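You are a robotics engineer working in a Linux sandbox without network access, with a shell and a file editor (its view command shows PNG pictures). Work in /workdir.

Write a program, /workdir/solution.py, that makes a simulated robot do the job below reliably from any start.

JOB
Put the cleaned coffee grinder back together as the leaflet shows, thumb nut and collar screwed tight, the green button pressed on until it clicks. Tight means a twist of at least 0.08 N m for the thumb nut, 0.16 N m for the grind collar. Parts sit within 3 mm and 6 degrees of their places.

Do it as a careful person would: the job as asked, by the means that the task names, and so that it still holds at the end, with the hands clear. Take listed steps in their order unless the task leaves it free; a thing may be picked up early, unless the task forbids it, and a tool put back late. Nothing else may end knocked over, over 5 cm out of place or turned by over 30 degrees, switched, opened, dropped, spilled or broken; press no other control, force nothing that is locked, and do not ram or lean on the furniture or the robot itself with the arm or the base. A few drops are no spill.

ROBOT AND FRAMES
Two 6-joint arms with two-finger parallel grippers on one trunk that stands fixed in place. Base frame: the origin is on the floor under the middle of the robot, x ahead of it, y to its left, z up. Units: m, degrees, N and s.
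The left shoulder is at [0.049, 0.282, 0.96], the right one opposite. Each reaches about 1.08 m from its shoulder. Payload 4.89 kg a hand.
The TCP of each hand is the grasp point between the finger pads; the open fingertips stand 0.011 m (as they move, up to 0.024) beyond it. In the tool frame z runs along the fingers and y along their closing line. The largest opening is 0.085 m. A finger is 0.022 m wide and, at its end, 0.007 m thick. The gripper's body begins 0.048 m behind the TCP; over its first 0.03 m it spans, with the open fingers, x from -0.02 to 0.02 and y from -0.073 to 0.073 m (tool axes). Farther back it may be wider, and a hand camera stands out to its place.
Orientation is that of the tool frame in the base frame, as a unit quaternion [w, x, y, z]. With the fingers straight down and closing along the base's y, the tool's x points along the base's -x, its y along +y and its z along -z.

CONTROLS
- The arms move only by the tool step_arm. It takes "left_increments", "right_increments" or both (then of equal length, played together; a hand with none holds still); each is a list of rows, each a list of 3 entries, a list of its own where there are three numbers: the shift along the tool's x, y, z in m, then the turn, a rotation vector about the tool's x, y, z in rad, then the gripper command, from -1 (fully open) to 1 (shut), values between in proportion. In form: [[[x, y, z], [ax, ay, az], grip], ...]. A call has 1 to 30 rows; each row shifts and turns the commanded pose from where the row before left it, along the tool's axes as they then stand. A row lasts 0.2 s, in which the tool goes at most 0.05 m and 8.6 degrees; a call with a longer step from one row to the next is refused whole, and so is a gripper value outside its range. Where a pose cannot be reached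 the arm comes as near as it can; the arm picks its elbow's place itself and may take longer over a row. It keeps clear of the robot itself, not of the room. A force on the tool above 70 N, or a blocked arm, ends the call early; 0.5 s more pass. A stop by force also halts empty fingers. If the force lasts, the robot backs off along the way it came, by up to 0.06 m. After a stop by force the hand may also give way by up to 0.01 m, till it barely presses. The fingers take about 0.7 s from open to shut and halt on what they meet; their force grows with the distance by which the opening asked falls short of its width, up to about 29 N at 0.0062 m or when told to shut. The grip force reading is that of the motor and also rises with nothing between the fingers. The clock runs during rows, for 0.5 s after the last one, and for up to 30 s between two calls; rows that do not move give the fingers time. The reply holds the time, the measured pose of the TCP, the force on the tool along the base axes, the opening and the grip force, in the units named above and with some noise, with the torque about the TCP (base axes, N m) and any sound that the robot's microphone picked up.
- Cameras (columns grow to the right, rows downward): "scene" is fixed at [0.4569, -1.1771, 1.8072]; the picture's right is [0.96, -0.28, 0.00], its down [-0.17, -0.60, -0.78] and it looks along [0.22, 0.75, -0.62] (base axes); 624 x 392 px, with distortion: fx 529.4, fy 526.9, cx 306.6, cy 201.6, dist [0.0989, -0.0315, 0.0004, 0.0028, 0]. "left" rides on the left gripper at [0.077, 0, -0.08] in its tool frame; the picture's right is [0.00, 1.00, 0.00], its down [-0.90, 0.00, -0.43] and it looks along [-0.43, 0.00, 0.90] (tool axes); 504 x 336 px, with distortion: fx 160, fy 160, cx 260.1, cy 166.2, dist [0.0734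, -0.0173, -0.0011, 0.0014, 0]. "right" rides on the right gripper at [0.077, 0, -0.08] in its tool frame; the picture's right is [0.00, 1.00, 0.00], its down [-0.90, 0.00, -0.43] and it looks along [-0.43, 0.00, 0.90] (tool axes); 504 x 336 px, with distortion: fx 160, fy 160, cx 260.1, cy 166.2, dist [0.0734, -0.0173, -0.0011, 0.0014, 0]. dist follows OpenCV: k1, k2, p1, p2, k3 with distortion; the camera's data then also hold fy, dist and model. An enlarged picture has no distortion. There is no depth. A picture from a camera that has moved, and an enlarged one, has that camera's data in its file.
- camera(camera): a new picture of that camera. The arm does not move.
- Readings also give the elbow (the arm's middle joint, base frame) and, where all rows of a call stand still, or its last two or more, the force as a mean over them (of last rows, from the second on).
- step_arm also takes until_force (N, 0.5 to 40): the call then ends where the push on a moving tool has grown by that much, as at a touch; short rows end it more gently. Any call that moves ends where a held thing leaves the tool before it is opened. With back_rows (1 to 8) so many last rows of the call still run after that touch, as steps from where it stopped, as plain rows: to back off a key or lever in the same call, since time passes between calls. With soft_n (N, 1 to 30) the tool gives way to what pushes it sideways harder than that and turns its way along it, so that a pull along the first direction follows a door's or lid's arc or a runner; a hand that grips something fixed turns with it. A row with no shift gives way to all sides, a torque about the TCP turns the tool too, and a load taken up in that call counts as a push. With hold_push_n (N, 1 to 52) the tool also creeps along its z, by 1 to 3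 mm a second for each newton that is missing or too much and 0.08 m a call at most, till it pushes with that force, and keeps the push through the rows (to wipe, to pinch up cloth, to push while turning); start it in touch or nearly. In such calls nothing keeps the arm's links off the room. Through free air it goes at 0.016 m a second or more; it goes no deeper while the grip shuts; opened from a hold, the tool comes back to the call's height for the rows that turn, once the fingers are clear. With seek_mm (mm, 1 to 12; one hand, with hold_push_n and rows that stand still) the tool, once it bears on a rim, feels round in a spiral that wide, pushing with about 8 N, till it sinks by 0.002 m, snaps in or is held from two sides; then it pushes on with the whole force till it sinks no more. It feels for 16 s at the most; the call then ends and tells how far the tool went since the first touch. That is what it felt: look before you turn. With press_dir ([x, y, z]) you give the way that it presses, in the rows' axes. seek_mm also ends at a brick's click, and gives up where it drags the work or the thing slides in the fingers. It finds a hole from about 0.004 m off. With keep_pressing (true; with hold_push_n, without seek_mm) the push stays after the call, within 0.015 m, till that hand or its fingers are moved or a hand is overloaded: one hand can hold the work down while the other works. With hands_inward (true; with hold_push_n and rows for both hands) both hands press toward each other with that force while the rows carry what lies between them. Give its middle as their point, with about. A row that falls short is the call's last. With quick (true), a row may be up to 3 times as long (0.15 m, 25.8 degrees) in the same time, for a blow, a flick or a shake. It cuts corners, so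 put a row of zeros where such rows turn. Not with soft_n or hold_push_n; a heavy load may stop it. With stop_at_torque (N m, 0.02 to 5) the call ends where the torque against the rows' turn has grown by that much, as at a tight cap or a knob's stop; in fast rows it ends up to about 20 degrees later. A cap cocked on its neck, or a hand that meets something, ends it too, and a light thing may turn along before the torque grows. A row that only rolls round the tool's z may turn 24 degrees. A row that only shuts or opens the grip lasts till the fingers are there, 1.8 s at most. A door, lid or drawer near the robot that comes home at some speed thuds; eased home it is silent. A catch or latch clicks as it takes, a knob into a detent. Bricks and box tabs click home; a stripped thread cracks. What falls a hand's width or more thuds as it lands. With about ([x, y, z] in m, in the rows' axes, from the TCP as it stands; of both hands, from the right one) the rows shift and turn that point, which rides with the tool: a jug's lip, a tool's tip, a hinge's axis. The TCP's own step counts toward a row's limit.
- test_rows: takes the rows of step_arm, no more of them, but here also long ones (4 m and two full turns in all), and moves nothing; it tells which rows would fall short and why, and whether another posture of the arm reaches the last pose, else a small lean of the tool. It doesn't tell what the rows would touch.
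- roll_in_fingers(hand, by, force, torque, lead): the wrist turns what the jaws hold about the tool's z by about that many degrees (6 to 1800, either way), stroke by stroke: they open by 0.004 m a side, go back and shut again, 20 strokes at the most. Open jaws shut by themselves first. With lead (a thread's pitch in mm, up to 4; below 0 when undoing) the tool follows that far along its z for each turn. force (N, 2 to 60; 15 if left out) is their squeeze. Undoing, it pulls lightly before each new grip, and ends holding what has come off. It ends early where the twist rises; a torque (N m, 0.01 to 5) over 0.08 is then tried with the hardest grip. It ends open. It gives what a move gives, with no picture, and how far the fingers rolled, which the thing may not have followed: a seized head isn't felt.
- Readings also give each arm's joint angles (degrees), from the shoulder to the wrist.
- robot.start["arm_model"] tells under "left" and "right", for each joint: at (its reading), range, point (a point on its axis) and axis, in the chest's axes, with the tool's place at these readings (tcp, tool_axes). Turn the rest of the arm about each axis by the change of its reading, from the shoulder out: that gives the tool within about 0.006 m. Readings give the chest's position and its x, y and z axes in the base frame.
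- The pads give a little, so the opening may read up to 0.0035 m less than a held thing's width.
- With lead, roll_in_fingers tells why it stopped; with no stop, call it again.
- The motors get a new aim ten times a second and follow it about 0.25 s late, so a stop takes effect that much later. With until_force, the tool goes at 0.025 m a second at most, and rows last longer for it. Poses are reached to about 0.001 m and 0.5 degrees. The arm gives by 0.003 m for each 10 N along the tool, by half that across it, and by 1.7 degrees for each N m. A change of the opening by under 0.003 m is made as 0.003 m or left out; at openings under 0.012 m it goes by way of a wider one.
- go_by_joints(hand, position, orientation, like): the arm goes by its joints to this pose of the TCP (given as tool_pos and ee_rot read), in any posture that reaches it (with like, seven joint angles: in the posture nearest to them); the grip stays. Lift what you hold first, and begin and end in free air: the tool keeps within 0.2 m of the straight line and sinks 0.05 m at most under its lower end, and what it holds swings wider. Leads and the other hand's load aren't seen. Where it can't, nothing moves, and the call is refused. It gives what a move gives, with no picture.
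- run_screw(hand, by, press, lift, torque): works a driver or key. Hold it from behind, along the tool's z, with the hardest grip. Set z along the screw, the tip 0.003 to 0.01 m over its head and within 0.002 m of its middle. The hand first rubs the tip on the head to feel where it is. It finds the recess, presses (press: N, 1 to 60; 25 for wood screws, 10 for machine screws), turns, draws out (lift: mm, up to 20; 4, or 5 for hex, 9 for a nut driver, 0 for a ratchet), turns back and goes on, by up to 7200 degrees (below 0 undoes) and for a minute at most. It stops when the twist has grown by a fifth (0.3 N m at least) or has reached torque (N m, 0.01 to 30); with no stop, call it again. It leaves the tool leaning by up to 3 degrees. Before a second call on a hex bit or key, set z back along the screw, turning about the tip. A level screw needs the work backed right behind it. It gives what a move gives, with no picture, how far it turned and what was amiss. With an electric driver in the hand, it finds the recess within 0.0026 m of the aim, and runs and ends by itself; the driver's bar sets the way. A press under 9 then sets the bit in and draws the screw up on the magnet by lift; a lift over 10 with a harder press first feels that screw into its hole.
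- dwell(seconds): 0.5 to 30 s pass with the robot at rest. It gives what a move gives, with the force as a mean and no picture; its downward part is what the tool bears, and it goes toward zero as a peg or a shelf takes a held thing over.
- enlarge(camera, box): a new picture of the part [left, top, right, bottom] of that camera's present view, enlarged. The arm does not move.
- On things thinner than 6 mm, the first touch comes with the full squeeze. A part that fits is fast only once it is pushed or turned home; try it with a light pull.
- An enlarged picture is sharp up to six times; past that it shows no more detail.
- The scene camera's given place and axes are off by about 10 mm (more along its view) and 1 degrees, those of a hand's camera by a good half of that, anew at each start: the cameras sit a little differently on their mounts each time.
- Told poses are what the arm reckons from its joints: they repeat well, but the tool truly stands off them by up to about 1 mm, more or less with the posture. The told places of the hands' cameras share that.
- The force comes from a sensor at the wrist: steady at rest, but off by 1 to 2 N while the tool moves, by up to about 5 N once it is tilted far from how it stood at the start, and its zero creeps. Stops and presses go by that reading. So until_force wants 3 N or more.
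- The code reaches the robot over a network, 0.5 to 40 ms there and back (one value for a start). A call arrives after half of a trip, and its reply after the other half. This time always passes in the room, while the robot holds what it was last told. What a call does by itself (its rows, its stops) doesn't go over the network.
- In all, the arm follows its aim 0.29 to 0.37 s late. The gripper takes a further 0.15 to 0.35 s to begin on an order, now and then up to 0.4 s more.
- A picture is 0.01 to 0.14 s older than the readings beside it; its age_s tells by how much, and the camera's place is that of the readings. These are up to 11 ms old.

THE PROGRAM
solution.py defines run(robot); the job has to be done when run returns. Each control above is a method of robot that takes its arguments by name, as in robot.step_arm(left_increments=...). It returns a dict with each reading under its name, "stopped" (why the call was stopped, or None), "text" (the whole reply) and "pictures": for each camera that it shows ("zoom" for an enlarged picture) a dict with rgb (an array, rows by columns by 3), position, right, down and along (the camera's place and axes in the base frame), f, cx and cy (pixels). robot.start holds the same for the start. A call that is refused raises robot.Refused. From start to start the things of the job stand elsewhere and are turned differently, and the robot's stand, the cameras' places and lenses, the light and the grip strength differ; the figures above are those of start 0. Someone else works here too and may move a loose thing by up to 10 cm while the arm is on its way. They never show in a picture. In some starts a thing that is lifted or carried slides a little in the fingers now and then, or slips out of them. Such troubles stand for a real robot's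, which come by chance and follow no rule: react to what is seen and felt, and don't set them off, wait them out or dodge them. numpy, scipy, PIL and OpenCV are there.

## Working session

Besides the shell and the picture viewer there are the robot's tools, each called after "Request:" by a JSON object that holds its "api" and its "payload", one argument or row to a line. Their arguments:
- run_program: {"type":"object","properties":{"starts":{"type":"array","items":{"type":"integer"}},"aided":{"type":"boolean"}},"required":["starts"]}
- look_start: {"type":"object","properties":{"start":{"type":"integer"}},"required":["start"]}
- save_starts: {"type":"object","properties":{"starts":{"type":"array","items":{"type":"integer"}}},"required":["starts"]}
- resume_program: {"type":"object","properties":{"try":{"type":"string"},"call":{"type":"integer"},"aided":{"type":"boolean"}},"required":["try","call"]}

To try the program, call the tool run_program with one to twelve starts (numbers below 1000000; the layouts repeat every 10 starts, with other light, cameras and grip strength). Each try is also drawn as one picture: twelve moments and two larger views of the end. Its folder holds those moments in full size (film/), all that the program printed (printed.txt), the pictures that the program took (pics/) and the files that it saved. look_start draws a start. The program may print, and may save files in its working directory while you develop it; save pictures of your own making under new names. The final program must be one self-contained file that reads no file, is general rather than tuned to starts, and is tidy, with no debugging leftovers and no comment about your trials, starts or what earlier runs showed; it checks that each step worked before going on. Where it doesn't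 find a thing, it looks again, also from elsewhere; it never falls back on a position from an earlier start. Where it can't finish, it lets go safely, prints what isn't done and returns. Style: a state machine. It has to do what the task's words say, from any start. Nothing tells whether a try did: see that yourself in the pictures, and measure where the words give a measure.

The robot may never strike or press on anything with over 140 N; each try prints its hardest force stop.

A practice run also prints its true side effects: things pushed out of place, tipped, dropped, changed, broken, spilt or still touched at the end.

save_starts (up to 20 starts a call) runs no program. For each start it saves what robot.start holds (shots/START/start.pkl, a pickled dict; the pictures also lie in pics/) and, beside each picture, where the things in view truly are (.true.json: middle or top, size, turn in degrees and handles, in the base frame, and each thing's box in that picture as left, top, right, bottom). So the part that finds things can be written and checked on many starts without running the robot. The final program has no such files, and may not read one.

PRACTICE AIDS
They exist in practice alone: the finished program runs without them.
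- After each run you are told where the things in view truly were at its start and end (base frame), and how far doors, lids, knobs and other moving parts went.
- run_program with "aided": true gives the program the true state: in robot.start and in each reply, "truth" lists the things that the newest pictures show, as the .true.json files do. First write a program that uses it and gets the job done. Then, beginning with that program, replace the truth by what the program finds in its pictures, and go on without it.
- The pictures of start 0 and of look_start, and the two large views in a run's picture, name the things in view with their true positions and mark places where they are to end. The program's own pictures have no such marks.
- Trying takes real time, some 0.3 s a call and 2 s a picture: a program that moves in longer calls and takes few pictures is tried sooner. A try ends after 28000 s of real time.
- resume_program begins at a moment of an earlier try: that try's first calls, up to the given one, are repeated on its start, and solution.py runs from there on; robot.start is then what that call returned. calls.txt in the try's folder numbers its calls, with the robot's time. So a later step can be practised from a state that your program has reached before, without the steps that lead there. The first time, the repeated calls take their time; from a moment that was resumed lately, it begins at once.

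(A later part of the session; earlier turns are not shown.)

```bash
cd /workdir && cat src/60_job*
```

```text
# ---------------------------------------------------------------- the job

# Where the hands look from, one after the other: distance ahead, distance to either side, lean.
STANCES = ((0.72, 0.28, 15), (0.62, 0.45, 5), (0.75, 0.19, 15), (0.6, 0.2, 10))
MOST_VISITS = 14


class State(Enum):
    CALIBRATE = auto()
    SURVEY = auto()
    SEARCH = auto()
    MAKE_ROOM = auto()
    NEXT_PART = auto()
    INSPECT = auto()
    PLAN = auto()
    APPROACH = auto()
    GRASP = auto()
    CARRY = auto()
    SET_DOWN = auto()
    ALIGN = auto()
    SLIDE_IN = auto()
    SEAT = auto()
    RELEASE = auto()
    CHECK = auto()
    NUDGE = auto()
    PRESS = auto()
    SCREW = auto()
    RECOVER = auto()
    FINISH = auto()
    GIVE_UP = auto()
    DONE = auto()


class Trouble(Exception):
    """A step did not go as planned."""


class Assembly:
    """The state machine. Each state is the method of its name, which returns the next state."""

    def __init__(self, robot):
        self.robot = robot
        self.arms = [Arm(robot, "left"), Arm(robot, "right")]
        self.room, self.middle = Room(), 0.0
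        self.part = self.move = self.load = self.target = self.let_go_at = None
        self.troubled = False   # something has gone wrong since the last survey
        self.felt = False       # the part was felt to come to rest on its seat
        self.fast = False       # it has been pressed or screwed home
        self.turned = 0         # how far it has been screwed down
        self.upset = set()      # the parts that may have fallen over
        self.hunts = Counter()  # how often each has been looked for as a fallen one
        self.visits = Counter()

    def run(self, state=State.CALIBRATE):
        while state is not State.DONE:
            self.visits[state, self.part] += 1
            if self.visits[state, self.part] > MOST_VISITS:
                state = State.GIVE_UP
            state = self.attempt(getattr(self, state.name.lower())) or State.RECOVER

    def attempt(self, action):
        """What the action returns, or None if it runs into trouble."""
        try:
            return action()
        except Exception as trouble:
            if not isinstance(trouble, (Trouble, self.robot.Refused)): raise  #D
            print(f"{self.part.name if self.part else 'grinder'}: {trouble}")
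            return None

    # -- helpers

    @property
    def arm(self):
        return self.move.arm

    @property
    def arms_by_choice(self):
        return sorted(self.arms, key=lambda arm: arm is not self.arm)

    @property
    def station(self):
        part, move = self.part, self.move
        return loose_station(part, move.grip, move.spot, False) if move.spot else self.room.seat_station(part, move.grip)

    @property
    def goal(self):
        """The tool's pose with the held part at its target."""
        return self.target @ self.load.frame.inverse()

    @property
    def shortfall(self):
        """From the target to the held part, in the grinder's axes and in mm."""
        return ((self.arm.pose @ self.load.frame).p - self.target.p) @ self.room.grinder.R / MM

    def near_seat(self, frame):
        return np.linalg.norm((self.part.middle(frame) - self.room.seat(self.part).p) * LEVEL) < 0.04

    def travel(self, arm, goal, wary=False):
        """Takes the hand to a pose. It feels its way among the loose parts, and over the last stretch if wary."""
        load = self.load if self.load and arm is self.arm else None
        planner = Planner(arm, self.room)
        start = planner.way_out(arm.pose, arm.opening, load)
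        if np.linalg.norm(start.p - arm.pose.p) > MM:
            print(" way out", (start.p - arm.pose.p) / MM)  #D
            arm.go(start, 0.005, until_force=8)
        way = planner.route(start, goal, arm.opening, load)
        if way is None or not arm.reaches(way):
            raise Trouble("there is no free way for the arm")
        brisk = way[:-1] if wary else way
        high = max((i + 1 for i, pose in enumerate(brisk) if pose.p[2] > planner.floor(arm.opening, load) - 0.02), default=0)
        stopped = high and arm.follow(way[:high], rest=2)
        stopped = stopped or way[high:] and arm.follow(way[high:], rest=2, until_force=10)
        if load:
            self.feel_load()
        if stopped:
            raise Trouble(stopped)

    def park(self, keep=None):
        for arm in self.arms:
            goal = Frame(np.array([0.48, 0.5 * arm.outward, 1.2]), tool_axes(15 * arm.outward, 0))
            if arm is not keep and np.linalg.norm(goal.p - arm.pose.p) > 0.02:
                self.travel(arm, goal)

    def take_stance(self, state):
        ahead, aside, lean = STANCES[(self.visits[state, self.part] - 1) % len(STANCES)]
        if any(arm.pose.p[2] < 1.18 for arm in self.arms) and self.room.grinder:
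            self.park()
        goals = {arm: Frame(np.array([ahead, self.middle + aside * arm.outward, 1.19]), tool_axes(0, lean))
                 for arm in self.arms}
        for arm in sorted(goals, key=lambda arm: (arm.pose.p[1] - goals[arm].p[1]) * arm.outward):
            if np.linalg.norm(goals[arm].p - arm.pose.p) > 0.05:
                arm.go(goals[arm], TRAVEL_STEP, rest=2)
            if arm.grip > -1:
                arm.set_fingers(FULL_OPENING)

    def feel_load(self):
        if not self.arm.holding:
            raise Trouble("it slipped out of the fingers")

    def look_at(self, arm, part, frame, radius=None):
        return arm.look(part.middle(frame), radius or 1.3 * part.extent + 0.02, self.room.solids(part))

    def look_for(self, parts, views, places):
        """Takes a closer look at the likeliest spots in each arm's views, and notes the parts found there."""
        loose, tries = self.room.loose, Counter()
        seen = [(score, arm, part, frame) for arm, view in views for part in parts
                for score, frame in sightings(view, part, places, 2 * MM) if score > SIGHTING_SCORE]
        for _, arm, part, frame in sorted(seen, key=lambda sighting: -sighting[0]):
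            vacant = all(np.linalg.norm(frame.p - loose[other].p) > max(part.radius, other.radius) for other in loose)
            if vacant and part not in loose and tries[part] < 4:
                tries[part] += 1
                frame = locate_loose(self.look_at(arm, part, frame), part, frame)
                if frame:
                    loose[part] = frame

    def look_for_fallen(self, part, views):
        """Takes a closer look wherever the counter is not bare, and notes where the part most likely lies."""
        room, tried, found = self.room, [], []
        places = room.places((0.8, self.middle), 0.35, 0.75, 5 * MM)
        seen = [(score, arm, place) for arm, view in views for score, place in odd_places(view, part, places, room.solids())]
        ledges = room.grinder.out(np.array(LEDGES) * MM)
        seen += [(0, min(self.arms, key=lambda arm: np.linalg.norm(arm.pose.p - place)), place) for place in ledges]
        for _, arm, place in sorted(seen, key=lambda sighting: -sighting[0]):
            if all(np.linalg.norm(place - other) > 0.02 for other in tried):
                tried.append(place)
                view = self.look_at(arm, part, Frame(place), 2 * part.extent + 0.03)
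                found.append(locate_fallen([view], part, place, 0.6 * part.extent + 0.015))
                if found[-1][1] > CLEAR_SUPPORT:
                    break
        frame, score = max(found, key=lambda result: result[1])
        self.hunts[part] += 1
        if score > (CLEAR_SUPPORT if self.hunts[part] <= len(STANCES) else FAIR_SUPPORT):
            room.loose[part] = frame
            self.upset.add(part)

    def look_from_aside(self, frame, views):
        """Takes a hand to where it sees the part well, and otherwise than in the views. Returns its arm."""
        options = {arm: Planner(arm, self.room, self.part).lookout(self.part, frame, views) for arm in self.arms}
        arm = min(options, key=lambda arm: options[arm][0] + 3 * np.linalg.norm(arm.pose.p - frame.p))
        self.park(arm)
        self.travel(arm, options[arm][1])
        arm.set_fingers(FULL_OPENING)
        return arm

    def see_load(self):
        """Measures how the part sits in the fingers. Returns whether it has stayed where it was."""
        part, before = self.part, self.load.frame
        self.load.squash = 0.9 * max(1 - self.arm.opening / (2 * part.radius), 0) * bool(self.move.grip.squash)
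        view = self.arm.look_in_hand(part.middle(before), 1.3 * part.extent + 0.016)
        frame, quality = locate_in_fingers(view, self.load)
        change = before.inverse() @ frame
        print(" in hand", (frame.p - before.p) / MM, round(change.tilt, 1), round(quality, 2))  #D
        if quality < POOR_FIT:
            raise Trouble("it is not seen in the fingers")
        self.load.frame = frame
        return bool(np.linalg.norm(change.p) < 3 * MM and change.tilt < 3)

    def choose_target(self):
        """Picks the spin at which the held part is best put down. Returns whether there is one."""
        arm, station, grasp = self.arm, self.station, self.load.frame.inverse()
        planner, targets = Planner(arm, self.room), spins(station.frame, SPINS)
        costs = planner.station_costs(station, self.move.grip, grasp)
        costs += [abs(planner.yaw_change(arm.pose, target @ grasp)) / 600 for target in targets]
        if station.keyed:
            costs[SPINS % 180 != 0] = np.inf
        self.target = targets[costs.argmin()]
        return np.isfinite(costs.min())

    def choose_spot(self):
        """Picks a bare spot for the held part, other than the last one tried. Returns whether there is one."""
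        part, tried = self.part, self.move.spot or Frame()
        held = self.arm.pose @ self.load.frame
        for like, place, yaw in itertools.product((tried, held), self.room.free_spots(part), range(0, 360, 45)):
            self.move.spot = part.resting(place, like.tilt, yaw)
            if np.linalg.norm(tried.p - place) > 0.1 and self.choose_target():
                return True
        return False

    def lower_and_let_go(self):
        arm = self.arm
        arm.shift((self.room.counter - arm.pose.p[2]) * UP, 0.003, until_force=4)
        self.load = None
        arm.set_fingers(self.move.grip.wide)
        arm.shift(loose_station(self.part, self.move.grip, self.target, False).track[-1], 0.01)

    def carry_aside(self):
        if self.choose_spot():
            self.travel(self.arm, self.goal.shifted(self.station.track[-1]))

    def see_grinder(self, arm):
        """Measures the grinder's place anew from where the hand is."""
        room = self.room
        blockers = [part.solid(frame) for part, frame in room.loose.items()]
        if self.load:
            blockers.append(self.load.solid(arm.pose))
        seat = room.seat(self.part).p
        views = [arm.look((seat + room.grinder.out((0.02, 0, 0.12))) / 2, 0.12, blockers),
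                 arm.look(seat, self.part.radius + 0.025, blockers)]
        frame, _ = best_shift(views, room.edges, room.grinder, level_shifts(6 * MM, 0.5 * MM), 0.5 * MM)
        frame, quality = fit_edges(views, room.edges, frame, (3, 3, 0.5, 0, 0, 2))
        print(" grinder", (frame.p - room.grinder.p) / MM, round(frame.yaw - room.grinder.yaw, 2), round(quality, 2))  #D
        shift = frame.p - room.grinder.p
        if quality < (POOR_FIT if np.linalg.norm(shift) < 2 * MM else FAIR_FIT):
            raise Trouble("the grinder is not where it was")
        room.grinder = frame.shifted(-shift * UP * ramp(quality, GOOD_FIT, CLEAR_FIT))

    # -- states

    def calibrate(self):
        views = [View(picture, told_camera(picture)) for picture in self.robot.start["pictures"].values()]
        near = spot_red_housing(views, COUNTER_HEIGHT)
        self.middle = 0 if near is None else near[1]
        self.take_stance(State.CALIBRATE)
        return State.SURVEY if all([arm.calibrate() for arm in self.arms]) else State.CALIBRATE

    def survey(self):
        room = self.room
        self.take_stance(State.SURVEY)
        wide = [arm.look() for arm in self.arms]
        near = spot_red_housing(wide, COUNTER_HEIGHT)
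        if near is None:
            return State.SURVEY
        grinder = find_grinder([arm.look(near + 0.1 * UP, 0.18) for arm in self.arms], near, room.edges, room.grinder)
        if not grinder:
            return State.SURVEY
        print("grinder", grinder.p / MM, grinder.yaw)  #D
        room.grinder, self.middle, self.troubled = grinder, grinder.p[1], False
        room.leaflet, room.wall = room.leaflet or find_leaflet(wide, grinder), room.wall or find_wall(wide, grinder)
        del self.visits[State.SURVEY, self.part], self.visits[State.SEARCH, self.part]
        return State.SEARCH

    def search(self):
        room, stances = self.room, self.visits[State.SEARCH, self.part]
        if self.hunts[self.part] >= 3 * len(STANCES):
            return State.GIVE_UP
        self.take_stance(State.SEARCH)
        known, room.loose = room.loose, room.loose if stances > 1 else {}
        tiles = [(arm, arm.look(np.array([x, arm.pose.p[1] + y, room.counter]), 0.16, room.solids()))
                 for arm in self.arms for x in (0.66, 0.93) for y in (-0.17, 0.17)]
        self.look_for(room.missing, tiles, room.places((0.8, self.middle), 0.35, 0.75))
        room.loose = {**known, **room.loose}
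        if self.part in room.missing:
            self.look_for_fallen(self.part, tiles)
        print("missing", [p.name for p in room.missing])  #D
        if room.missing and stances < len(STANCES):
            return State.SEARCH
        if self.move and self.move.part in room.missing and self.move.part is self.part:
            return State.CHECK
        return State.NEXT_PART if self.part else State.MAKE_ROOM

    def make_room(self):
        room = self.room
        move = plan_slide(room, self.arms)
        if not move.arm or self.visits[State.MAKE_ROOM, self.part] > 3:
            return State.NEXT_PART
        arm, hold = move.arm, room.grinder @ move.grasp
        print(" slide", arm.side, (move.spot.p - room.grinder.p) / MM, move.spot.yaw - room.grinder.yaw, move.cost)  #D
        self.park(arm)
        arm.set_fingers(move.grip.wide)
        self.travel(arm, hold.shifted(SLIDE_HOVER * UP))
        if not arm.go(hold, 0.005, until_force=6):
            arm.set_fingers(0)
            arm.bear_on(UP, 11)
            way = [frame @ move.grasp for frame in slide(room.grinder, move.spot, 28)]
            arm.bear_on(UP, 11, [frame @ hold.inverse() @ arm.pose for frame in way], rest=2)
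            print(" dragged", (arm.pose.p - way[-1].p) / MM, arm.force, self.robot.truth.get("grinder body"))  #D
            arm.bear_on(-UP, 3, rest=12, soft_n=1)
            print(" settled", (arm.pose.p - way[-1].p) / MM, tool_angles(arm.pose), arm.force, self.robot.truth.get("grinder body"))  #D
            arm.set_fingers(move.grip.wide)
            room.grinder = move.spot
< truncated lines 313-334 >
...views.append(self.look_at(self.look_from_aside(frame, views), part, frame, 1.5 * part.extent + 0.03))
            loose[part], score = locate_fallen(views, part, place, part.extent)
            print(" truly", (part.middle(loose[part]) - true_thing(self).get("centre", 0)) / MM, true_thing(self).get("tilt"))  #D
            if score < FAIR_SUPPORT:
                del loose[part]
                return State.SEARCH
        if loose[part].upright:
            self.upset.discard(part)
        return State.PLAN

    def plan(self):
        room = self.room
        move = plan_move(room, self.arms, self.part)
        move = move if move.arm else plan_clearing(room, self.arms, self.part)
        if not move.arm:
            del room.loose[self.part]
            raise Trouble("no hand can take it to its seat")
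        self.move, self.part = move, move.part
        print("====", self.part.name, self.arm.side, tool_angles(room.loose[self.part] @ move.grasp), move.grip.width, move.grip.lean, round(move.cost, 2), move.spot and (move.spot.p, round(move.spot.tilt)))  #D
        return State.APPROACH

    def approach(self):
        arm, part, move, room = self.arm, self.part, self.move, self.room
        before = room.loose[part]
        self.park(arm)
        arm.set_fingers(move.grip.wide)
        self.travel(arm, (before @ move.grasp).shifted(loose_station(part, move.grip, before, True).track[-1]))
        frame = locate_loose(self.look_at(arm, part, before), part, before)
        if not frame and self.near_seat(before):
            return State.CHECK
        if not frame:
            del room.loose[part]
            self.look_for([part], [(arm, self.look_at(arm, part, before, 0.15))], room.places(before.p, 0.13, 0.13))
            return State.NEXT_PART
        room.loose[part] = frame
        moved = np.linalg.norm(frame.p - before.p) > 5 * MM or np.abs(frame.R - before.R).max() > 0.07
        return State.PLAN if moved else State.GRASP

    def grasp(self):
        arm, part, grip = self.arm, self.part, self.move.grip
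        frame = self.room.loose[part]
        goal, hover = frame @ self.move.grasp, loose_station(part, grip, frame, True).track[-1]
        arm.go(goal, 0.005, goal.shifted(hover), rest=1, until_force=6)
        if np.linalg.norm(arm.pose.p - goal.p) > 3 * MM:
            arm.go(goal.shifted(hover), 0.01)
            raise Trouble("the hand met something on its way down")
        if grip.height < 1 and frame.p[2] < self.room.counter + 3 * MM:
            growth = fingertip_reach(grip.width * MM) - fingertip_reach(grip.wide)
            arm.shift(-(growth + 4 * MM) * UP, MM, until_force=3)
            print(" counter", (arm.pose.p - goal.p) / MM, arm.force)  #D
            arm.shift(-growth * arm.pose.R[2, 2] * UP)
        arm.set_fingers(*np.linspace(grip.width + grip.squash + 3, grip.width, 5) * MM if grip.squash else [0])
        print(" width", arm.opening, arm.read("grasp_force"), arm.force, (arm.pose.p - goal.p) / MM)  #D
        load, self.felt = Load(part, arm.pose.inverse() @ frame), False
        caught = arm.holding and arm.opening < grip.slack - 4 * MM
        stuck = caught and arm.shift(hover, 0.005, rest=1, until_force=10) and arm.holding
        self.fast = bool(stuck and not part.pitch)
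        if stuck or not caught or not arm.holding:
            self.room.misses[grip] += 1
            self.upset.add(part)
            arm.set_fingers(grip.wide)
            arm.go(goal.shifted(hover), 0.01, rest=2)
            return State.NEXT_PART if not (stuck and self.near_seat(frame)) else State.SCREW if part.pitch else State.CHECK
        self.turned = 0
        self.load = load
        del self.room.loose[part]
        return State.CARRY

    def carry(self):
        arm = self.arm
        if not self.choose_target():
            raise Trouble("it cannot be put down as it is held")
        hover = self.goal.shifted(self.station.track[-1])
        self.travel(arm, hover if self.move.spot else Planner(arm, self.room).vantage(hover, arm.opening, self.load))
        return State.SET_DOWN if self.move.spot else State.ALIGN

    def set_down(self):
        arm = self.arm
        unmoved = self.attempt(self.see_load)
        if unmoved is False:
            return State.CARRY
        if arm.go(self.goal.shifted((5 + self.move.grip.drop) * MM * UP), 0.004, until_force=4) and unmoved:
            raise Trouble("something stands on the spot meant for it")
        self.room.loose[self.part] = self.target
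        self.lower_and_let_go()
        return State.NEXT_PART

    def align(self):
        before = self.room.grinder
        self.see_grinder(self.arm)
        self.target = self.room.grinder @ before.inverse() @ self.target
        if not self.see_load():
            return State.CARRY
        self.travel(self.arm, self.goal.shifted(self.station.track[-1]), wary=True)
        return State.SLIDE_IN if self.part is CUP else State.SEAT

    def slide_in(self):
        """Slides the cup between the rails until it touches the housing, then back to its place."""
        arm, front = self.arm, self.room.grinder.R[:, 0]
        hover, start = arm.pose, self.goal.shifted((CUP_SLIDE * front + 2 * UP) * MM)
        if not arm.go(start, 0.003, until_force=5):
            arm.go(start.shifted(-(CUP_SLIDE + 7) * MM * front), 0.0015, start, until_force=4)
            print(" in", self.shortfall)  #D
            self.feel_load()
            if self.shortfall[0] < 6:
                arm.shift(3 * MM * front, rest=1)
                self.felt = bool(arm.shift(-6 * MM * UP, 0.001, until_force=4))
                print(" down", self.shortfall)  #D
                return State.RELEASE
            arm.go(start, 0.003, until_force=8)
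        arm.go(hover, 0.005, until_force=8)
        return State.CARRY

    def seat(self):
        """Lowers the part until it rests, or as far as the fingers can follow it."""
        arm, part, release = self.arm, self.part, self.move.grip.release
        rest, width, hover = release + part.proud, arm.opening, self.goal.shifted(self.station.track[-1])
        limit = rest + (9 if release else 2.5)
        touched = arm.go(self.goal.shifted((release or rest - 4) * MM * UP), 0.003 if part is GUARD else 0.002, hover, until_force=5)
        print(" down", self.shortfall, arm.force)  #D
        if self.shortfall[2] > limit and arm.holding:
            arm.bear_on(-UP, 6, seek_mm=3)
            print(" sought", self.shortfall, arm.force)  #D
        if not arm.holding or abs(arm.opening - width) > 4 * MM:
            self.upset.add(part)
            return State.RELEASE
        if self.shortfall[2] < limit:
            self.felt = bool(touched and not release)
            return State.RELEASE
        if arm.shift((hover.p - arm.pose.p) * UP, 0.004, until_force=15):
            return State.RELEASE
        if self.station.keyed:
            tries = self.visits[State.SEAT, part]
            self.load.frame = spins(self.load.frame, [4 * tries * (-1) ** tries])[0]
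        return State.CARRY

    def release(self):
        arm, part = self.arm, self.part
        away = self.goal.shifted(self.station.track[2])
        self.load, self.room.loose[part] = None, self.room.seat(part).shifted(part.proud * MM * UP)
        arm.set_fingers(self.move.grip.slack)
        arm.shift(max(away.p[2] - arm.pose.p[2], 0) * UP, 0.008, rest=2)
        self.let_go_at = arm.pose
        return State.CHECK

    def check(self):
        """Looks whether the part sits in its place, if need be from two sides."""
        arm, part, room, views = self.arm, self.part, self.room, []
        for again in (False, True):
            if again or part in room.missing:
                arm = self.look_from_aside(room.seat(part), views)
                self.see_grinder(arm)
            place = room.seat(part).shifted((0 if self.fast else part.proud) * MM * UP)
            views.append(self.look_at(arm, part, place))
            frame, quality = locate_on_seat(views, part, place, FAIR_FIT if self.felt else GOOD_FIT)
            print(" sits", place.into(frame.p) / MM, round(frame.tilt, 1), round(quality, 2), self.felt)  #D
            seen = quality > (POOR_FIT if self.felt and again else FAIR_FIT)
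            if seen and np.linalg.norm(frame.p - place.p) < 3 * MM and frame.tilt < 5:
                room.loose[part] = place
                if part.proud and not self.fast:
                    return State.SCREW if part.pitch else State.PRESS
                room.fitted += (part,)
                del room.loose[part]
                self.felt = self.fast = False
                return State.NEXT_PART
        frame = frame if seen else part in self.upset and locate_perched(views, part, room.seat(part))
        if not frame:
            room.loose.pop(part, None)
            raise Trouble("it is not on its seat")
        room.loose[part] = frame
        cocked = self.move.grip.squash and frame.upright and self.visits[State.NUDGE, part] < 6
        return State.NUDGE if cocked else State.NEXT_PART

    def nudge(self):
        """Draws a soft part that lies cocked back over its seat, pressing lightly with a fingertip on either side."""
        arm, part, move = self.arm, self.part, self.move
        frame, seat = self.room.loose[part], self.room.seat(part)
        astray = (part.middle(frame) - seat.p) * LEVEL
        hover, touch = self.let_go_at.shifted(astray), seat.shifted(part.height * UP) @ move.grasp
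        self.park(arm)
        arm.set_fingers(move.grip.width * MM)
        self.travel(arm, hover)
        arm.shift((touch.p - hover.p - 2 * MM) * UP, 0.002, until_force=3)
        start = arm.pose.shifted(-MM * UP)
        arm.go(start.shifted(-astray - 0.02 * frame.R[:, 2] * LEVEL - MM * UP), 0.0007, start, rest=2, until_force=7)
        print(" nudge", (arm.pose.p - start.p) / MM, arm.force)  #D
        arm.shift((hover.p - arm.pose.p) * UP, 0.008)
        arm.set_fingers(move.grip.slack)
        return State.CHECK

    def press(self):
        """Presses the button on with the shut fingertips, harder and harder until it clicks."""
        arm, pose = plan_press(self.room, self.arms_by_choice, self.part)
        if not arm:
            raise Trouble("no hand can press it")
        print(" press with", arm.side, tool_angles(pose))  #D
        self.move.arm = arm
        self.park(arm)
        arm.set_fingers(0)
        self.travel(arm, pose.shifted(0.015 * UP))
        arm.sounds = ""
        arm.go(pose.shifted(-4 * MM * UP), 0.003, until_force=4)
        for force in (18, 28, 40, 52):
            arm.bear_on(-UP, force)
            print(" press", (arm.pose.p - pose.p) / MM, arm.force)  #D
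            self.fast = self.felt = "snap" in arm.sounds or "click" in arm.sounds
            if self.fast:
                break
        arm.go(pose.shifted(TOUCH_HOVER * UP), 0.008)
        arm.set_fingers(self.move.grip.slack)
        return State.CHECK if self.fast else State.NEXT_PART

    def screw(self):
        """Turns the part down its thread, stroke by stroke, until it is tight."""
        part, room, slack = self.part, self.room, self.move.grip.slack
        arm, stroke = plan_stroke(room, self.arms_by_choice, part)
        if not arm:
            raise Trouble("no hand can turn it")
        self.move.arm, before = arm, room.grinder
        print(" stroke", arm.side, len(stroke), tool_angles(stroke[0]))  #D
        self.park(arm)
        arm.set_fingers(slack)
        self.travel(arm, stroke[0].shifted(0.035 * UP))
        self.see_grinder(arm)
        axis, stroke = room.grinder.p, [frame.shifted(-before.p) for frame in stroke]
        if arm.go(stroke[0].shifted(axis), 0.005, until_force=6):
            raise Trouble("the hand met something on its way down")
        needed, sweep = 360 * part.proud / part.pitch, (len(stroke) - 1) * TURN_STEP
        most = max(needed, self.turned) + 1000
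        while self.turned < most and not self.fast:
            arm.set_fingers(0)
            start, step = arm.pose, TURN_STEP if self.turned + sweep < needed - 150 else TURN_STEP / 2
            stopped = arm.follow([start.swung(axis, -angle).shifted(-(0.3 + part.pitch * angle / 360) * MM * UP)
                                  for angle in np.arange(step, sweep + 1, step)], stop_at_torque=part.torque + 0.04)
            done = (tool_angles(start)[0] - tool_angles(arm.pose)[0] + 20) % 360 - 20
            self.turned, strain = self.turned + done, arm.force
            print(" turned", round(self.turned), arm.force, arm.read("wrist_torque")[2], arm.opening)  #D
            arm.set_fingers(slack)
            axis = axis + (strain - arm.force) * LEVEL * ARM_GIVE / 2
            arm.follow([frame.shifted(axis) for frame in stroke[max(0, round(done / TURN_STEP))::-1]], rest=1)
            self.fast = self.felt = bool(stopped and self.tighten(axis))
        room.grinder = Frame(axis, room.grinder.R)
        arm.shift(0.035 * UP, 0.008, rest=2)
        return State.CHECK if self.fast else State.NEXT_PART

    def tighten(self, axis):
        """Turns on in small steps, till the twist stays high or a firm stop comes. Returns whether the part is tight."""
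        arm, snug = self.arm, 1.5 * self.part.torque
        start, idle, twists, tight = arm.pose, arm.steady_twist(axis), [0], False
        arm.set_fingers(0)
        while not tight and len(twists) < (55 if max(twists) > 0.85 * snug else 20):
            arm.follow([arm.pose.swung(axis, -0.8)], rest=2)
            twists.append(arm.twist(axis) - idle)
            print(round(twists[-1], 2), end=" ")  #D
            firm = twists[-1] > snug + 0.08 and arm.steady_twist(axis) - idle > snug + 0.05
            tight = firm or sum(twist > snug for twist in twists) >= 10
        arm.set_fingers(self.move.grip.slack)
        arm.go(start, rest=1)
        return tight

    def recover(self):
        """Has what is held put aside, and then everything looked over anew."""
        self.troubled = True
        self.upset.add(self.part)
        if self.move:
            self.room.misses[self.move.grip] += 1
        if not self.load:
            return State.SURVEY
        self.arm.follow([], rest=4)
        if self.arm.holding and self.choose_spot():
            return State.CARRY
        if self.arm.holding:
            self.lower_and_let_go()
        elif not self.move.spot and np.hypot(*self.shortfall[:2]) < 15:
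            return State.RELEASE
        self.load = None
        return State.SURVEY

    def give_up(self):
        if self.load:
            self.attempt(self.carry_aside)
            self.attempt(self.lower_and_let_go)
        return State.FINISH

    def finish(self):
        if self.room.grinder:
            self.attempt(self.park)
        left = [part.name for part in LEAFLET_ORDER if part not in self.room.fitted]
        print(f"Not done: still to be fitted are {', '.join(left)}." if left else "The grinder is put together.")
        return State.DONE


def run(robot):
    Assembly(robot).run()
```

```bash
cd /workdir && sed -n 308,338p src/60_job*; cat src/40_plan* | head -330
```

```text
            print(" dragged", (arm.pose.p - way[-1].p) / MM, arm.force, self.robot.truth.get("grinder body"))  #D
            arm.bear_on(-UP, 3, rest=12, soft_n=1)
            print(" settled", (arm.pose.p - way[-1].p) / MM, tool_angles(arm.pose), arm.force, self.robot.truth.get("grinder body"))  #D
            arm.set_fingers(move.grip.wide)
            room.grinder = move.spot
        arm.shift(SLIDE_HOVER * UP, 0.008)
        return State.SURVEY

    def next_part(self):
        room = self.room
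        if room.fitted == LEAFLET_ORDER:
            return State.FINISH
        part = self.part = LEAFLET_ORDER[len(room.fitted)]
        if self.troubled:
            return State.SURVEY
        if part not in room.loose:
            return State.SEARCH
        frame = room.loose[part]
        return State.PLAN if self.near_seat(frame) or (frame.upright and part not in self.upset) else State.INSPECT

    def inspect(self):
        """Looks from two sides which way up a part lies."""
        part, loose, views = self.part, self.room.loose, []
        for _ in range(2):
            frame = loose[part]
            place = part.middle(frame) * LEVEL + (frame.p[2] - part.lift(frame.tilt)) * UP
            views.append(self.look_at(self.look_from_aside(frame, views), part, frame, 1.5 * part.extent + 0.03))
            loose[part], score = locate_fallen(views, part, place, part.extent)
            print(" truly", (part.middle(loose[part]) - true_thing(self).get("centre", 0)) / MM, true_thing(self).get("tilt"))  #D
            if score < FAIR_SUPPORT:
                del loose[part]


# ---------------------------------------------------------------- planning

MOST_LEAN, MOST_TURN = 70, 108
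RELAY_COST, SLIDE_COST, BLIND_COST, HOPELESS = 4.0, 5.0, 3.0, 20.0
SLIDE_HOVER, TOUCH_HOVER, CUP_SLIDE = 0.05, 0.03, 30
CROSSING_HEIGHT, OPEN_HEIGHT, BERTH = 0.096, 1.19, 0.013
BOWS = np.vstack([0 * UP] + [out * radial(np.arange(0, 360, 45)) for out in (0.025, 0.06, 0.12)])


def hand_spheres(opening):
    """Spheres (x, y, z, radius) in the tool frame: those of the fingertips and those of the rest."""
    half, tip = opening / MM / 2, fingertip_reach(opening) / MM
    tips = [(x, half + 3.5, tip - z, 3.5) for x in (-8, 0, 8) for z in (3.2, 12, 23, 34)]
    tips += [(0, half + 7, tip - z, 6.5) for z in (13, 24)]
    links = np.vstack([np.linspace((7, half + 8, tip - 38, 7), (7, half + 26, tip - 51, 7), 3),
                       np.linspace((5, half + 26, tip - 51, 8), (5, 55 + half / 6, -64 - half / 1.85, 9), 4)[1:],
                       np.linspace((14, half + 7, tip - 44, 6), (14, 13, -77, 6), 4)])
    rest = np.vstack([links, links * (-1, 1, 1, 1), (0, 20, -70, 21), (0, 12, -100, 31), (-44, 8, -88, 15), (-44, 8, -104, 15)])
    middle = [(82, 0, -91, 21), (58, 0, -108, 14)] + [(0, 0, -z, 41) for z in (122, 160, 200)]
    mirror = np.array([1, -1, 1, 1])
    return np.vstack([tips, tips * mirror]) * MM, np.vstack([rest, rest * mirror, middle]) * MM


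def stack(frames):
    return np.array([frame.p for frame in frames]), np.array([frame.R for frame in frames])


def tool_angles(frame):
    return Rotation.from_matrix(frame.R @ tool_axes(0, 0)).as_euler("ZYX", True)


def angle_change(a, b, about=0.0):
    """The change of the tool's angles between two frames, with the turn about the vertical nearest to `about`."""
    return wrap(tool_angles(b) - tool_angles(a) - (about, 0, 0)) + (about, 0, 0)


def blend(a, b, rows, change):
    shares = np.arange(1, rows + 1) / rows
    turns = Rotation.from_euler("ZYX", tool_angles(a) + np.outer(shares, change), True).as_matrix() @ tool_axes(0, 0)
    return [Frame(a.p + (b.p - a.p) * share, R) for share, R in zip(shares, turns)]


@dataclass
class Load:
    """A part in the fingers, with its frame in the tool frame."""
    part: Part
    frame: Frame
    squash: float = 0  # the share of its width by which it is squeezed

    def solid(self, tool):
        return self.part.solid(tool @ self.frame)

    def edges(self, eye):
        rows, across = self.part.edges(eye), self.frame.R[1]
        rows[:, POINT] -= np.outer(rows[:, POINT] @ across * self.squash, across)
        return rows

    def spheres(self):
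        rings = [np.c_[radial(np.arange(0, 360, 30)) * (r1 - 2) + UP * z, np.full(12, 2)]
                 for _, r1, z0, z1 in self.part.tubes for z in (z0 + 2, z1 - 2)]
        spheres = np.vstack(rings) * MM
        return np.c_[self.frame.out(spheres[:, :3]), spheres[:, 3]]


def grasps(part, grips=()):
    """The ways to hold a part from above: each a grip, and the tool frame in the frame of the part."""
    for grip, lean in itertools.product(grips or part.grips, LEANS):
        axes, tip = tool_axes(0, lean), fingertip_reach(grip.width * MM)
        lead = np.clip(0.4 * lean, -6, 6) * (not grip.offset) if grip.width else 8.5 * np.sign(lean)
        contact, corner = axes @ (lead * MM, 0, tip), axes @ (np.sign(lean) * 11 * MM, 0, tip)
        slant = 0.01 * np.tan(np.radians(lean)) * bool(grip.offset)
        grasp = Frame(np.array([slant - contact[0], grip.offset * MM, grip.height * MM - corner[2]]), axes)
        if not grip.width or keeps_off(part, grip, grasp):
            yield replace(grip, lean=lean, cost=grip.cost + ((lean + 3) / 25) ** 2), grasp


def keeps_off(part, grip, grasp):
    """Whether only the fingertips touch the part."""
    spheres = hand_spheres(grip.width * MM)[1]
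    return (part.solid(grasp.inverse()).distance(spheres[:, :3]) > spheres[:, 3]).all()


def fallen_grasps(part, before, after):
    """The ways to hold a part that is to go from one tilt to another: by its waist, or by its two ends."""
    width, height, offset = (*part.waist, 0)[:3]
    least, most = max(before, after) - MOST_LEAN + 2, min(before, after) + MOST_LEAN
    leans = np.arange(least, most, 5 if before - after > 95 else 10).round()
    for depths, lean, aside in itertools.product((range(3, 14), [2.5]), np.r_[leans, -leans], {offset, -offset}):
        pads = grid(span(6, 1), [0], depths)
        axes, ups = tool_axes(0, lean), turn("y", -np.sign(lean) * np.array([before, after])) @ UP
        corners = height * UP + (pads[:, None] + [(-8, 0, -3), (8, 0, -3)]) @ axes.T
        taken, put = (corners @ ups.T).min(1).T - 3 + [[part.lift(before) / MM], [part.lift(after) / MM]]
        blocked = (taken < 0.5) | bool(offset) & (part.solid(Frame()).distance(corners * MM).min(1) < 4 * MM)
        costs = (13 - pads[:, 2] + np.abs(pads[:, 0]) / 2 - np.minimum(put, 0)) / 8 + HOPELESS * blocked
        best = costs.argmin()
        grip = Grip(width, taken[best], squash=part.grips[0].squash, cost=costs[best], lean=lean, drop=max(-put[best], 0))
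        grasp = Frame(np.array([0, aside, height]) * MM + axes @ (pads[best] * MM - fingertip_reach(width * MM) * UP), axes)
        if keeps_off(part, grip, grasp):
            yield grip, grasp
    if abs(before - 90) < 5 and abs(after - 90) < 5 and part.height < FULL_OPENING:
        beyond = min(part.radius - 1.5 * MM, 0.03 - part.radius) - fingertip_reach(part.height)
        grasp = Frame(np.array([0, -beyond, part.height / 2]), turn("x", 90))
        yield Grip(part.height / MM, 1.5, cost=2), Frame(R=turn("z", 90)) @ grasp


def spins(frame, angles):
    return [frame @ Frame(R=R) for R in turn("z", angles)]


@dataclass
class Station:
    """Where a part is taken or put: its frame there and its shifts on the way in, the last one first."""
    frame: Frame
    track: list
    taking: bool = False
    keyed: bool = False


@dataclass
class Room:
    """Where things stand, as far as it is known."""
    grinder: Frame = None
    leaflet: Frame = None
    wall: Frame = None
    loose: dict = field(default_factory=dict)
    fitted: tuple = ()
    misses: Counter = field(default_factory=Counter)  # how often each grip has failed

    @property
    def counter(self):
        return self.grinder.p[2]

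    @property
    def missing(self):
        return [part for part in LEAFLET_ORDER if part not in self.fitted and part not in self.loose]

    def seat(self, part):
        return self.grinder @ Frame(np.array(part.seat) * MM)

    def seat_station(self, part, grip):
        clear = max(part.entry + 12, part.height / MM - grip.height + 12)
        track = [(0, 0, grip.release), (0, 0, (grip.release + clear) / 2), (0, 0, clear)]
        if part is CUP:
            track += [(CUP_SLIDE, 0, 0), (CUP_SLIDE, 0, 18)]
        return Station(self.seat(part), np.array(track) @ self.grinder.R.T * MM, keyed=part is RING)

    def at_step(self, part):
        """The room as it will be when it is this part's turn."""
        before = LEAFLET_ORDER[:LEAFLET_ORDER.index(part)]
        return replace(self.without(before), fitted=before)

    def solids(self, without=None):
        solids = [Solid(self.grinder, GRINDER_BOXES, () if without is CHAMBER else GRINDER_TUBES)]
        solids += [part.solid(self.seat(part)) for part in self.fitted if part is not without]
        solids += [Solid(frame, tubes=part.tubes, margin=4 * MM) for part, frame in self.loose.items() if part is not without]
        if self.leaflet:
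            solids.append(leaflet_solid(self.leaflet))
        return solids

    def edges(self, eye):
        """The edges in sight of the grinder and of the part that bears the next one, in the grinder's frame."""
        seats = {part: Frame(np.array(part.seat) * MM) for part in self.fitted}
        groups = {None: np.vstack([rim_edges(), housing_edges(eye), plate_edges(eye, BUTTON not in seats)])}
        for part in [part for part in self.fitted if part.bears][-1:]:
            groups[part] = part.edges(seats[part].into(eye))
            groups[part][:, POINT] += seats[part].p
        return np.vstack([rows[~hidden(rows[:, POINT], eye, [p.solid(seats[p]) for p in seats if p is not owner])]
                          for owner, rows in groups.items()])

    def clearance(self, points, solids):
        gap = points[..., 2] - self.counter
        if self.wall:
            gap = np.minimum(gap, -self.wall.into(points)[..., 0] - 5 * MM)
        for solid in solids:
            near = np.linalg.norm(points - solid.frame.p, axis=-1) < solid.size + 0.1
            gap[near] = np.minimum(gap[near], solid.distance(points[near]))
        return gap

    def inset(self, points):
        """How far points lie behind the counter's front edge."""
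        return self.wall.into(points)[..., 0] + COUNTER_DEPTH

    def places(self, middle, depth, width, step=2 * MM):
        """A grid on the counter round the grinder that spans so far to either side of a point."""
        places = grid(middle[0] + span(depth, step), middle[1] + span(width, step), [self.counter])
        places = places[np.abs(self.inset(places) - COUNTER_DEPTH / 2) < COUNTER_DEPTH / 2 - 5 * MM]
        return places[Solid(self.grinder, GRINDER_BOXES[:1]).distance(places + 7 * MM * UP) > 4 * MM]

    def free_spots(self, part):
        """Bare places on the counter, well apart, the roomy ones between the arms first."""
        spots, chosen = grid(np.arange(0.6, 0.92, 0.02), self.grinder.p[1] + span(0.5, 0.02), [self.counter]), []
        flat = np.min([solid.distance(spots) for solid in self.solids(part)], 0) - part.extent
        merit = np.minimum(flat, 0.07) - 0.1 * np.abs(spots[:, 1]) - 0.1 * spots[:, 0]
        bare = (flat > 0.025) & (self.inset(spots) > 0.07)
        for spot in spots[bare][np.argsort(-merit[bare])]:
            if all(np.linalg.norm(spot - other) > 0.07 for other in chosen):
                chosen.append(spot)
        return chosen

    def without(self, parts):
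        return replace(self, loose={part: frame for part, frame in self.loose.items() if part not in parts})

    def can_slide_grinder(self, goal):
        rim = grid(np.linspace(-60, 140, 11), span(70, 17.5), [14]) * MM
        points = np.vstack([frame.out(rim) for frame in slide(self.grinder, goal, 6)])
        others = [solid.distance(points).min() for solid in self.solids()[1 + len(self.fitted):]]
        return (min(others, default=1) > 0.012 and self.wall.into(points)[:, 0].max() < -0.02
                and self.inset(goal.out(rim)).min() > 0.02)


def slide(a, b, steps):
    return [Frame(a.p + (b.p - a.p) * share, turn("z", wrap(b.yaw - a.yaw) * share) @ a.R)
            for share in np.arange(1, steps + 1) / steps]


def loose_station(part, grip, frame, taking):
    clear = (part.height - grip.height * MM if frame.upright or grip.offset else 1.3 * part.radius) + 0.025
    heights = [0 if taking else (3 + grip.drop) * MM, clear / 2, clear]
    return Station(frame, np.outer(heights, frame.R[:, 2] if grip.offset else UP), taking)


class Planner:
    """Judges tool poses for one arm and finds ways between them."""

    def __init__(self, arm, room, without=None):
        self.kinematics, self.room, self.solids = arm.kinematics, room, room.solids(without)

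    def costs(self, p, R, opening, load=None, berth=0.0):
        """A cost for each tool pose: 0 with room and reach to spare, infinite where it cannot be taken."""
        spare, _, roll, (centre, knuckle, forearm_end, elbow) = self.kinematics.solve(p, R)
        lean = np.degrees(np.arccos(np.clip(-R[:, 2, 2], -1, 1)))
        cost = 3 * ramp(spare, 0.04, 0.008) ** 2 + ramp(np.abs(roll), 160, 173) + 2 * ramp(lean, 40, MOST_LEAN) ** 2
        cost[(spare < 0.008) | (np.abs(roll) > 173) | (lean > MOST_LEAN)] = np.inf
        alive = np.isfinite(cost)
        if not alive.any():
            return cost
        tips, rest = hand_spheres(opening)
        groups = [(tips, -0.001, 0.0), (rest, 0.002, 0.014)] + ([(load.spheres(), 0.005, 0.015)] if load else [])
        groups = [(p[alive, None] + spheres[:, :3] @ R[alive].swapaxes(1, 2), spheres[:, 3], least, ample)
                  for spheres, least, ample in groups]
        arm = np.stack([centre, knuckle, *np.linspace(forearm_end, elbow, 6)], 1)[alive]
        for points, radii, least, ample in groups + [(arm, 0.06, 0.005, 0.03)]:
            gap = (self.room.clearance(points, self.solids) - radii).min(1)
            cost[alive] += np.where(gap < least + np.resize(berth, len(p))[alive], np.inf, 2 * ramp(gap, ample, least) ** 2)
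        return cost

    def station_costs(self, station, grip, grasp):
        """For each spin of the part, the worst cost of the tool's poses along the station's track."""
        p, R = stack([frame @ grasp for frame in spins(station.frame, SPINS)])
        slant = np.abs(R[:, 2, 1]) * station.frame.lying
        worst = np.where(slant > slant.min() + 0.06, np.inf, 0.0)
        stops = [(shift, grip.wide if station.taking else grip.slack) for shift in station.track]
        if station.taking and station.frame.p[2] > self.room.counter + CROSSING_HEIGHT:
            stops.append((station.track[0], grip.width * MM))
        for shift, opening in stops:
            alive = np.isfinite(worst)
            if alive.any():
                worst[alive] = np.maximum(worst[alive], self.costs(p[alive] + shift, R[alive], opening))
        if station.taking and np.isfinite(worst.min()):
            sight = np.linspace(station.frame.p + 6 * MM * UP, p + station.track[-1] + R @ CAMERA_MOUNT.p, 24)
            worst += BLIND_COST * (self.room.clearance(sight, self.solids).min(0) < 4 * MM)
            worst += (wrap(SPINS, grip.period) / 15) ** 2 if grip.period else 0
        return worst

    def vantage(self, hover, opening, load):
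        """A pose near the hovering one from which the camera sees the seat of the held part."""
        shifts = np.unique([radial(angle) * out + UP * rise for angle in range(0, 360, 45)
                            for out in (0, 0.02, 0.04, 0.07, 0.1) for rise in (0, 0.02, 0.05)], axis=0)
        poses = [hover.shifted(shift) for shift in shifts]
        points = self.room.seat(load.part).out(radial(np.arange(0, 360, 20)) * load.part.radius)
        covered = [hidden(points, pose.out(CAMERA_MOUNT.p), [hand_solid(pose, opening), load.solid(pose)]).mean()
                   for pose in poses]
        costs = self.costs(*stack(poses), opening, load) + 20 * np.linalg.norm(shifts, axis=1) + 6 * np.array(covered)
        return poses[costs.argmin()] if np.isfinite(costs.min()) else hover

    def lookout(self, part, frame, views):
        """A cost and a pose for a slanting look at a part: at one of its ends if it lies, and not as in the views."""
        middle, options = part.middle(frame), grid(*[span(0.18, 0.06)] * 2, (0.08, 0.14, 0.22), range(0, 360, 45), (0, 20))
        p, R = middle + options[:, :3], tool_axes(*options[:, 3:].T)
        local = ((middle + radial(np.arange(0, 360, 90)) * part.extent)[None] - p[:, None]) @ R
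        framed = (unit(CAMERA_MOUNT.into(local))[..., 2] > 0.78).all(1)
        framed[framed] = ~hidden(local[framed], CAMERA_MOUNT.p, [hand_solid(Frame(), FULL_OPENING)]).any(1)
        p, R = p[framed], R[framed]
        rays = p + R @ CAMERA_MOUNT.p - middle
        sight = middle + np.linspace(0.1, 1, 24)[:, None, None] * rays
        costs = (self.costs(p, R, FULL_OPENING, berth=BERTH) + 15 * np.linalg.norm(rays, axis=1)
                 + 12 * np.abs(unit(rays)[:, 2] - 0.75) - 4 * np.abs(unit(rays) @ (frame.R[:, 2] * LEVEL))
                 + 3 * BLIND_COST * ramp(self.room.clearance(sight, self.solids).min(0), part.radius, 0)
                 + sum(4 * ramp(unit(rays) @ unit(view.camera.p - middle), 0.5, 1) for view in views))
        return costs.min(), Frame(p[costs.argmin()], R[costs.argmin()])

    def yaw_change(self, a, b):
        """The turn about the vertical from one pose to another that the wrist's roll allows."""
        _, pan, roll, _ = self.kinematics.solve(*stack([a, b]))
        return np.diff(pan + roll)[0]

    def leg(self, a, b, bow, per_row=1):
        """Frames from one pose to another, so many to a row, on a way whose middle is shifted by the bow."""
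        change = angle_change(a, b, self.yaw_change(a, b))
        length = np.linalg.norm(b.p - a.p) + np.linalg.norm(bow)
        count = per_row * int(max(length / TRAVEL_STEP, np.linalg.norm(change) / TURN_STEP, 3 * bow.any()) + 1)
        return [frame.shifted(4 * i * (count - i) / count ** 2 * bow) for i, frame in enumerate(blend(a, b, count, change), 1)]

    def way_out(self, start, opening, load):
        """The nearest pose over or behind the start that counts as free."""
        back = unit((self.kinematics.base - start.p) * LEVEL)
        steps = sorted(itertools.product(np.arange(0, 0.09, 0.005), (0, 0.005, 0.015, 0.03)), key=lambda s: s[0] + 3 * s[1])
        poses = [start.shifted(rise * UP + draw * back) for rise, draw in steps]
        return poses[np.isfinite(self.costs(*stack(poses), opening, load)).argmax()]

    def retreat(self, start, opening, load):
        """Poses half a row apart that lead up and then back into the open, as far as the way is free."""
        back, slopes = unit((self.kinematics.base - start.p) * LEVEL), np.linspace(0, np.pi / 2, 7)
        steps = (np.outer(np.cos(slopes), UP) + np.outer(np.sin(slopes), back)) * TRAVEL_STEP / 2
        poses = [start]
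        while poses[-1].p[2] < OPEN_HEIGHT or (self.kinematics.base - poses[-1].p) @ back > 0.45:
            options = [poses[-1].shifted(step) for step in steps]
            costs = np.minimum(self.costs(*stack(options), opening, load, BERTH), self.costs(*stack(options), opening, load) + 3)
            costs += slopes * (0.3 if poses[-1].p[2] < OPEN_HEIGHT else -0.3)
            if not np.isfinite(costs.min()):
                break
            poses.append(options[costs.argmin()])
        return poses

    def floor(self, opening, load):
        """The TCP's height from which the hand and its load pass over all loose parts."""
        return self.room.counter + CROSSING_HEIGHT + (np.hypot(*load.frame.p[::2]) if load else fingertip_reach(opening))
```

```bash
cd /workdir && cat src/40_plan* | tail -n +331
```

```text
    def route(self, start, goal, opening, load):
        """The shortest free way, or None. It crosses over the tops of the loose parts if it can."""
        def length(pair):
            a, b = ups[pair[0]].p, downs[pair[1]].p
            low = max(self.floor(opening, load) - min(a[2], b[2]), 0) * (np.linalg.norm((a - b)[:2]) > 0.05)
            return sum(pair) * TRAVEL_STEP / 2 + np.linalg.norm(a - b) + 5 * low

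        limit = min(self.costs(*stack([start, goal]), opening, load).max() + 1.5, 9)
        ups, downs = (self.retreat(end, opening, load) for end in (start, goal))
        pairs = sorted(itertools.product(range(0, len(ups), 2), range(0, len(downs), 2)), key=length)
        for bow, (up, down) in itertools.product(BOWS, pairs):
            across = self.leg(ups[up], downs[down], bow)
            p, R = stack(self.leg(ups[up], downs[down], bow, 3))
            berth = np.minimum(np.linalg.norm([p - start.p, p - goal.p], axis=2).min(0) / 3, BERTH)
            if self.costs(p, R, opening, load, berth).max() <= limit:
                return ups[2:up + 1:2] + across + downs[:down:2][::-1]
        return None


@dataclass
class Move:
    """Which arm takes a part, how it holds it, and the spot where it sets it down if not on its seat."""
    cost: float = np.inf
    arm: "Arm" = None
    part: Part = None
    grip: Grip = None
    grasp: Frame = None
    spot: Frame = None


def cheapest(*moves):
    return min([Move(), *moves], key=lambda move: move.cost)


def direct_move(room, arms, part, source, spot=None):
    best = Move()
    ways = grasps(part) if source.upright or not part.waist else fallen_grasps(part, source.tilt, spot.tilt)
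    for (grip, grasp), arm in itertools.product(ways, arms):
        if grip.cost >= min(best.cost, HOPELESS):
            continue
        planner = Planner(arm, room, part)
        take = planner.station_costs(loose_station(part, grip, source, True), grip, grasp)
        if grip.cost + take.min() < best.cost:
            target = loose_station(part, grip, spot, False) if spot else room.seat_station(part, grip)
            swing = np.abs(wrap(source.yaw + SPINS[:, None] - target.frame.yaw - SPINS)) / 600
            if target.keyed:
                swing[(SPINS[:, None] - SPINS) % 180 != 0] = np.inf
            cost = take + (planner.station_costs(target, grip, grasp) + swing).min(1) + grip.cost + room.misses[grip]
            best = cheapest(best, Move(cost.min(), arm, part, grip, Frame(R=turn("z", SPINS[cost.argmin()])) @ grasp, spot))
    return best


def relay(room, arms, part, best, stages):
    """The move, or else the first of two that go by way of a spot to a goal, if they are much easier."""
    for spot, goal in stages:
        later = RELAY_COST + direct_move(room, arms, part, spot, goal).cost if best.cost > RELAY_COST else np.inf
        if later < best.cost - 0.5:
            first = direct_move(room, arms, part, room.loose[part], spot)
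            best = cheapest(best, replace(first, cost=first.cost + later))
    return best


def plan_move(room, arms, part):
    """The next move towards the part's seat. One that has fallen over is first turned so far that it ends standing."""
    source, places = room.loose[part], room.free_spots(part)[:6]
    if source.upright:
        return relay(room, arms, part, direct_move(room, arms, part, source), [(Frame(place), None) for place in places])
    best, layings = Move(), list(itertools.product(places[:4], range(0, 360, 45)))
    for short in np.maximum(source.tilt - MOST_TURN + np.array([0, 20]), 0):
        if not best.arm and np.radians(short) < np.arctan(2 * part.radius / part.height):
            spots = [part.resting(place, short, yaw) for place, yaw in layings] if short else map(Frame, places)
            best = cheapest(*[direct_move(room, arms, part, source, spot) for spot in spots])
    tilt = source.tilt if source.lying else part.rests[0]
    return relay(room, arms, part, best, [(part.resting(place, tilt, yaw), part.resting(place, max(tilt - MOST_TURN, 0), yaw))
                                          for place, yaw in layings])


def plan_clearing(room, arms, part):
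    """A move that takes a neighbour out of the way of a part that no hand can get at."""
    def gap(place):
        return np.linalg.norm(place - room.loose[part].p)

    near = sorted((other for other, frame in room.loose.items() if other is not part and frame.upright),
                  key=lambda other: gap(room.loose[other].p) - other.radius - other.height / 2)
    for count, other in enumerate(near[:3], 1):
        if plan_move(room.without(near[:count]), arms, part).arm:
            places = [place for place in room.free_spots(other) if gap(place) > 0.2]
            return cheapest(*[direct_move(room, arms, other, room.loose[other], Frame(place)) for place in places[:6]])
    return Move()


def hardship(room, arms, part, taking):
    """The cost of the easiest way to take a part, or to seat it."""
    best, room = HOPELESS, room.at_step(part)
    for (grip, grasp), arm in itertools.product(grasps(part), arms):
        if grip.cost < best - 0.2:
            station = loose_station(part, grip, room.loose[part], True) if taking else room.seat_station(part, grip)
            best = min(best, grip.cost + Planner(arm, room, part).station_costs(station, grip, grasp).min())
    return best


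def plan_press(room, arms, part):
    """An arm, rather the first, and its tool frame with the shut fingertips on top of the part."""
    best, station = (np.inf, None, None), Station(room.seat(part).shifted(part.height * UP), np.outer([0, TOUCH_HOVER], UP))
    for (grip, grasp), arm in itertools.product(grasps(part, [FINGERTIPS]), arms):
        cost = Planner(arm, room, part).station_costs(station, grip, grasp) + grip.cost + 0.5 * arms.index(arm)
        if cost.min() < best[0]:
            best = cost.min(), arm, spins(station.frame, SPINS)[cost.argmin()] @ grasp
    return best[1:]


def plan_slide(room, arms):
    """A move of the grinder by its chamber that is worth its while, where the hands have too little room."""
    steps = [(part, True) for part in room.loose]
    steps += [(part, False) for part in (BUTTON, CUP, GUARD, LID) if part not in room.fitted]
    costs = {step: hardship(room, arms, *step) for step in steps}
    steps.sort(key=lambda step: -costs[step])
    best = Move(sum(costs.values()) - SLIDE_COST)
    if costs[steps[0]] < SLIDE_COST:
        return best
    middle, shifts = room.grinder.out((0.02, 0, 0)), radial(np.arange(0, 360, 45))
    for angle, shift in itertools.product((0, -22, 22, -45, 45), np.vstack([0 * UP, 0.035 * shifts, 0.07 * shifts])):
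        goal = room.grinder.swung(middle, angle).shifted(shift)
        cost = (angle / 25) ** 2 + (np.linalg.norm(shift) / 0.04) ** 2 if room.can_slide_grinder(goal) else np.inf
        for step in steps:
            if cost < best.cost:
                cost += hardship(replace(room, grinder=goal), arms, *step)
        for (grip, grasp), arm, spin in itertools.product(grasps(CHAMBER), arms, (-90, 90)):
            if cost + grip.cost / 2 < best.cost:
                grasp = Frame(R=turn("z", spin)) @ grasp
                worst = max(Planner(arm, replace(room, grinder=frame), CHAMBER).costs(
                    *stack([frame @ grasp, (frame @ grasp).shifted(SLIDE_HOVER * UP)]), grip.wide).max()
                    for frame in (room.grinder, goal))
                best = cheapest(best, Move(cost + (grip.cost + worst) / 2, arm, CHAMBER, grip, grasp, goal))
    return best


def plan_stroke(room, arms, part):
    """An arm, rather the first, and its tool frames, a row apart, for a long clockwise stroke round a screwed part."""
    best, station = (np.inf, None, None), Station(room.seat(part).shifted(1.5 * MM * UP), np.outer([0, 0.035], UP))
    for (grip, grasp), arm in itertools.product(grasps(part), arms):
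        costs = Planner(arm, room, part).station_costs(station, grip, grasp)
        for rows in (24, 18, 14, 10, 6):
            windows = (np.arange(len(SPINS))[:, None] - np.arange(rows + 1)) % len(SPINS)
            cost = costs[windows].max(1) + grip.cost + 30 / rows + 0.5 * arms.index(arm)
            if cost.min() < best[0]:
                best = cost.min(), arm, [frame @ grasp for frame in spins(station.frame, SPINS[windows[cost.argmin()]])]
    return best[1:]
```

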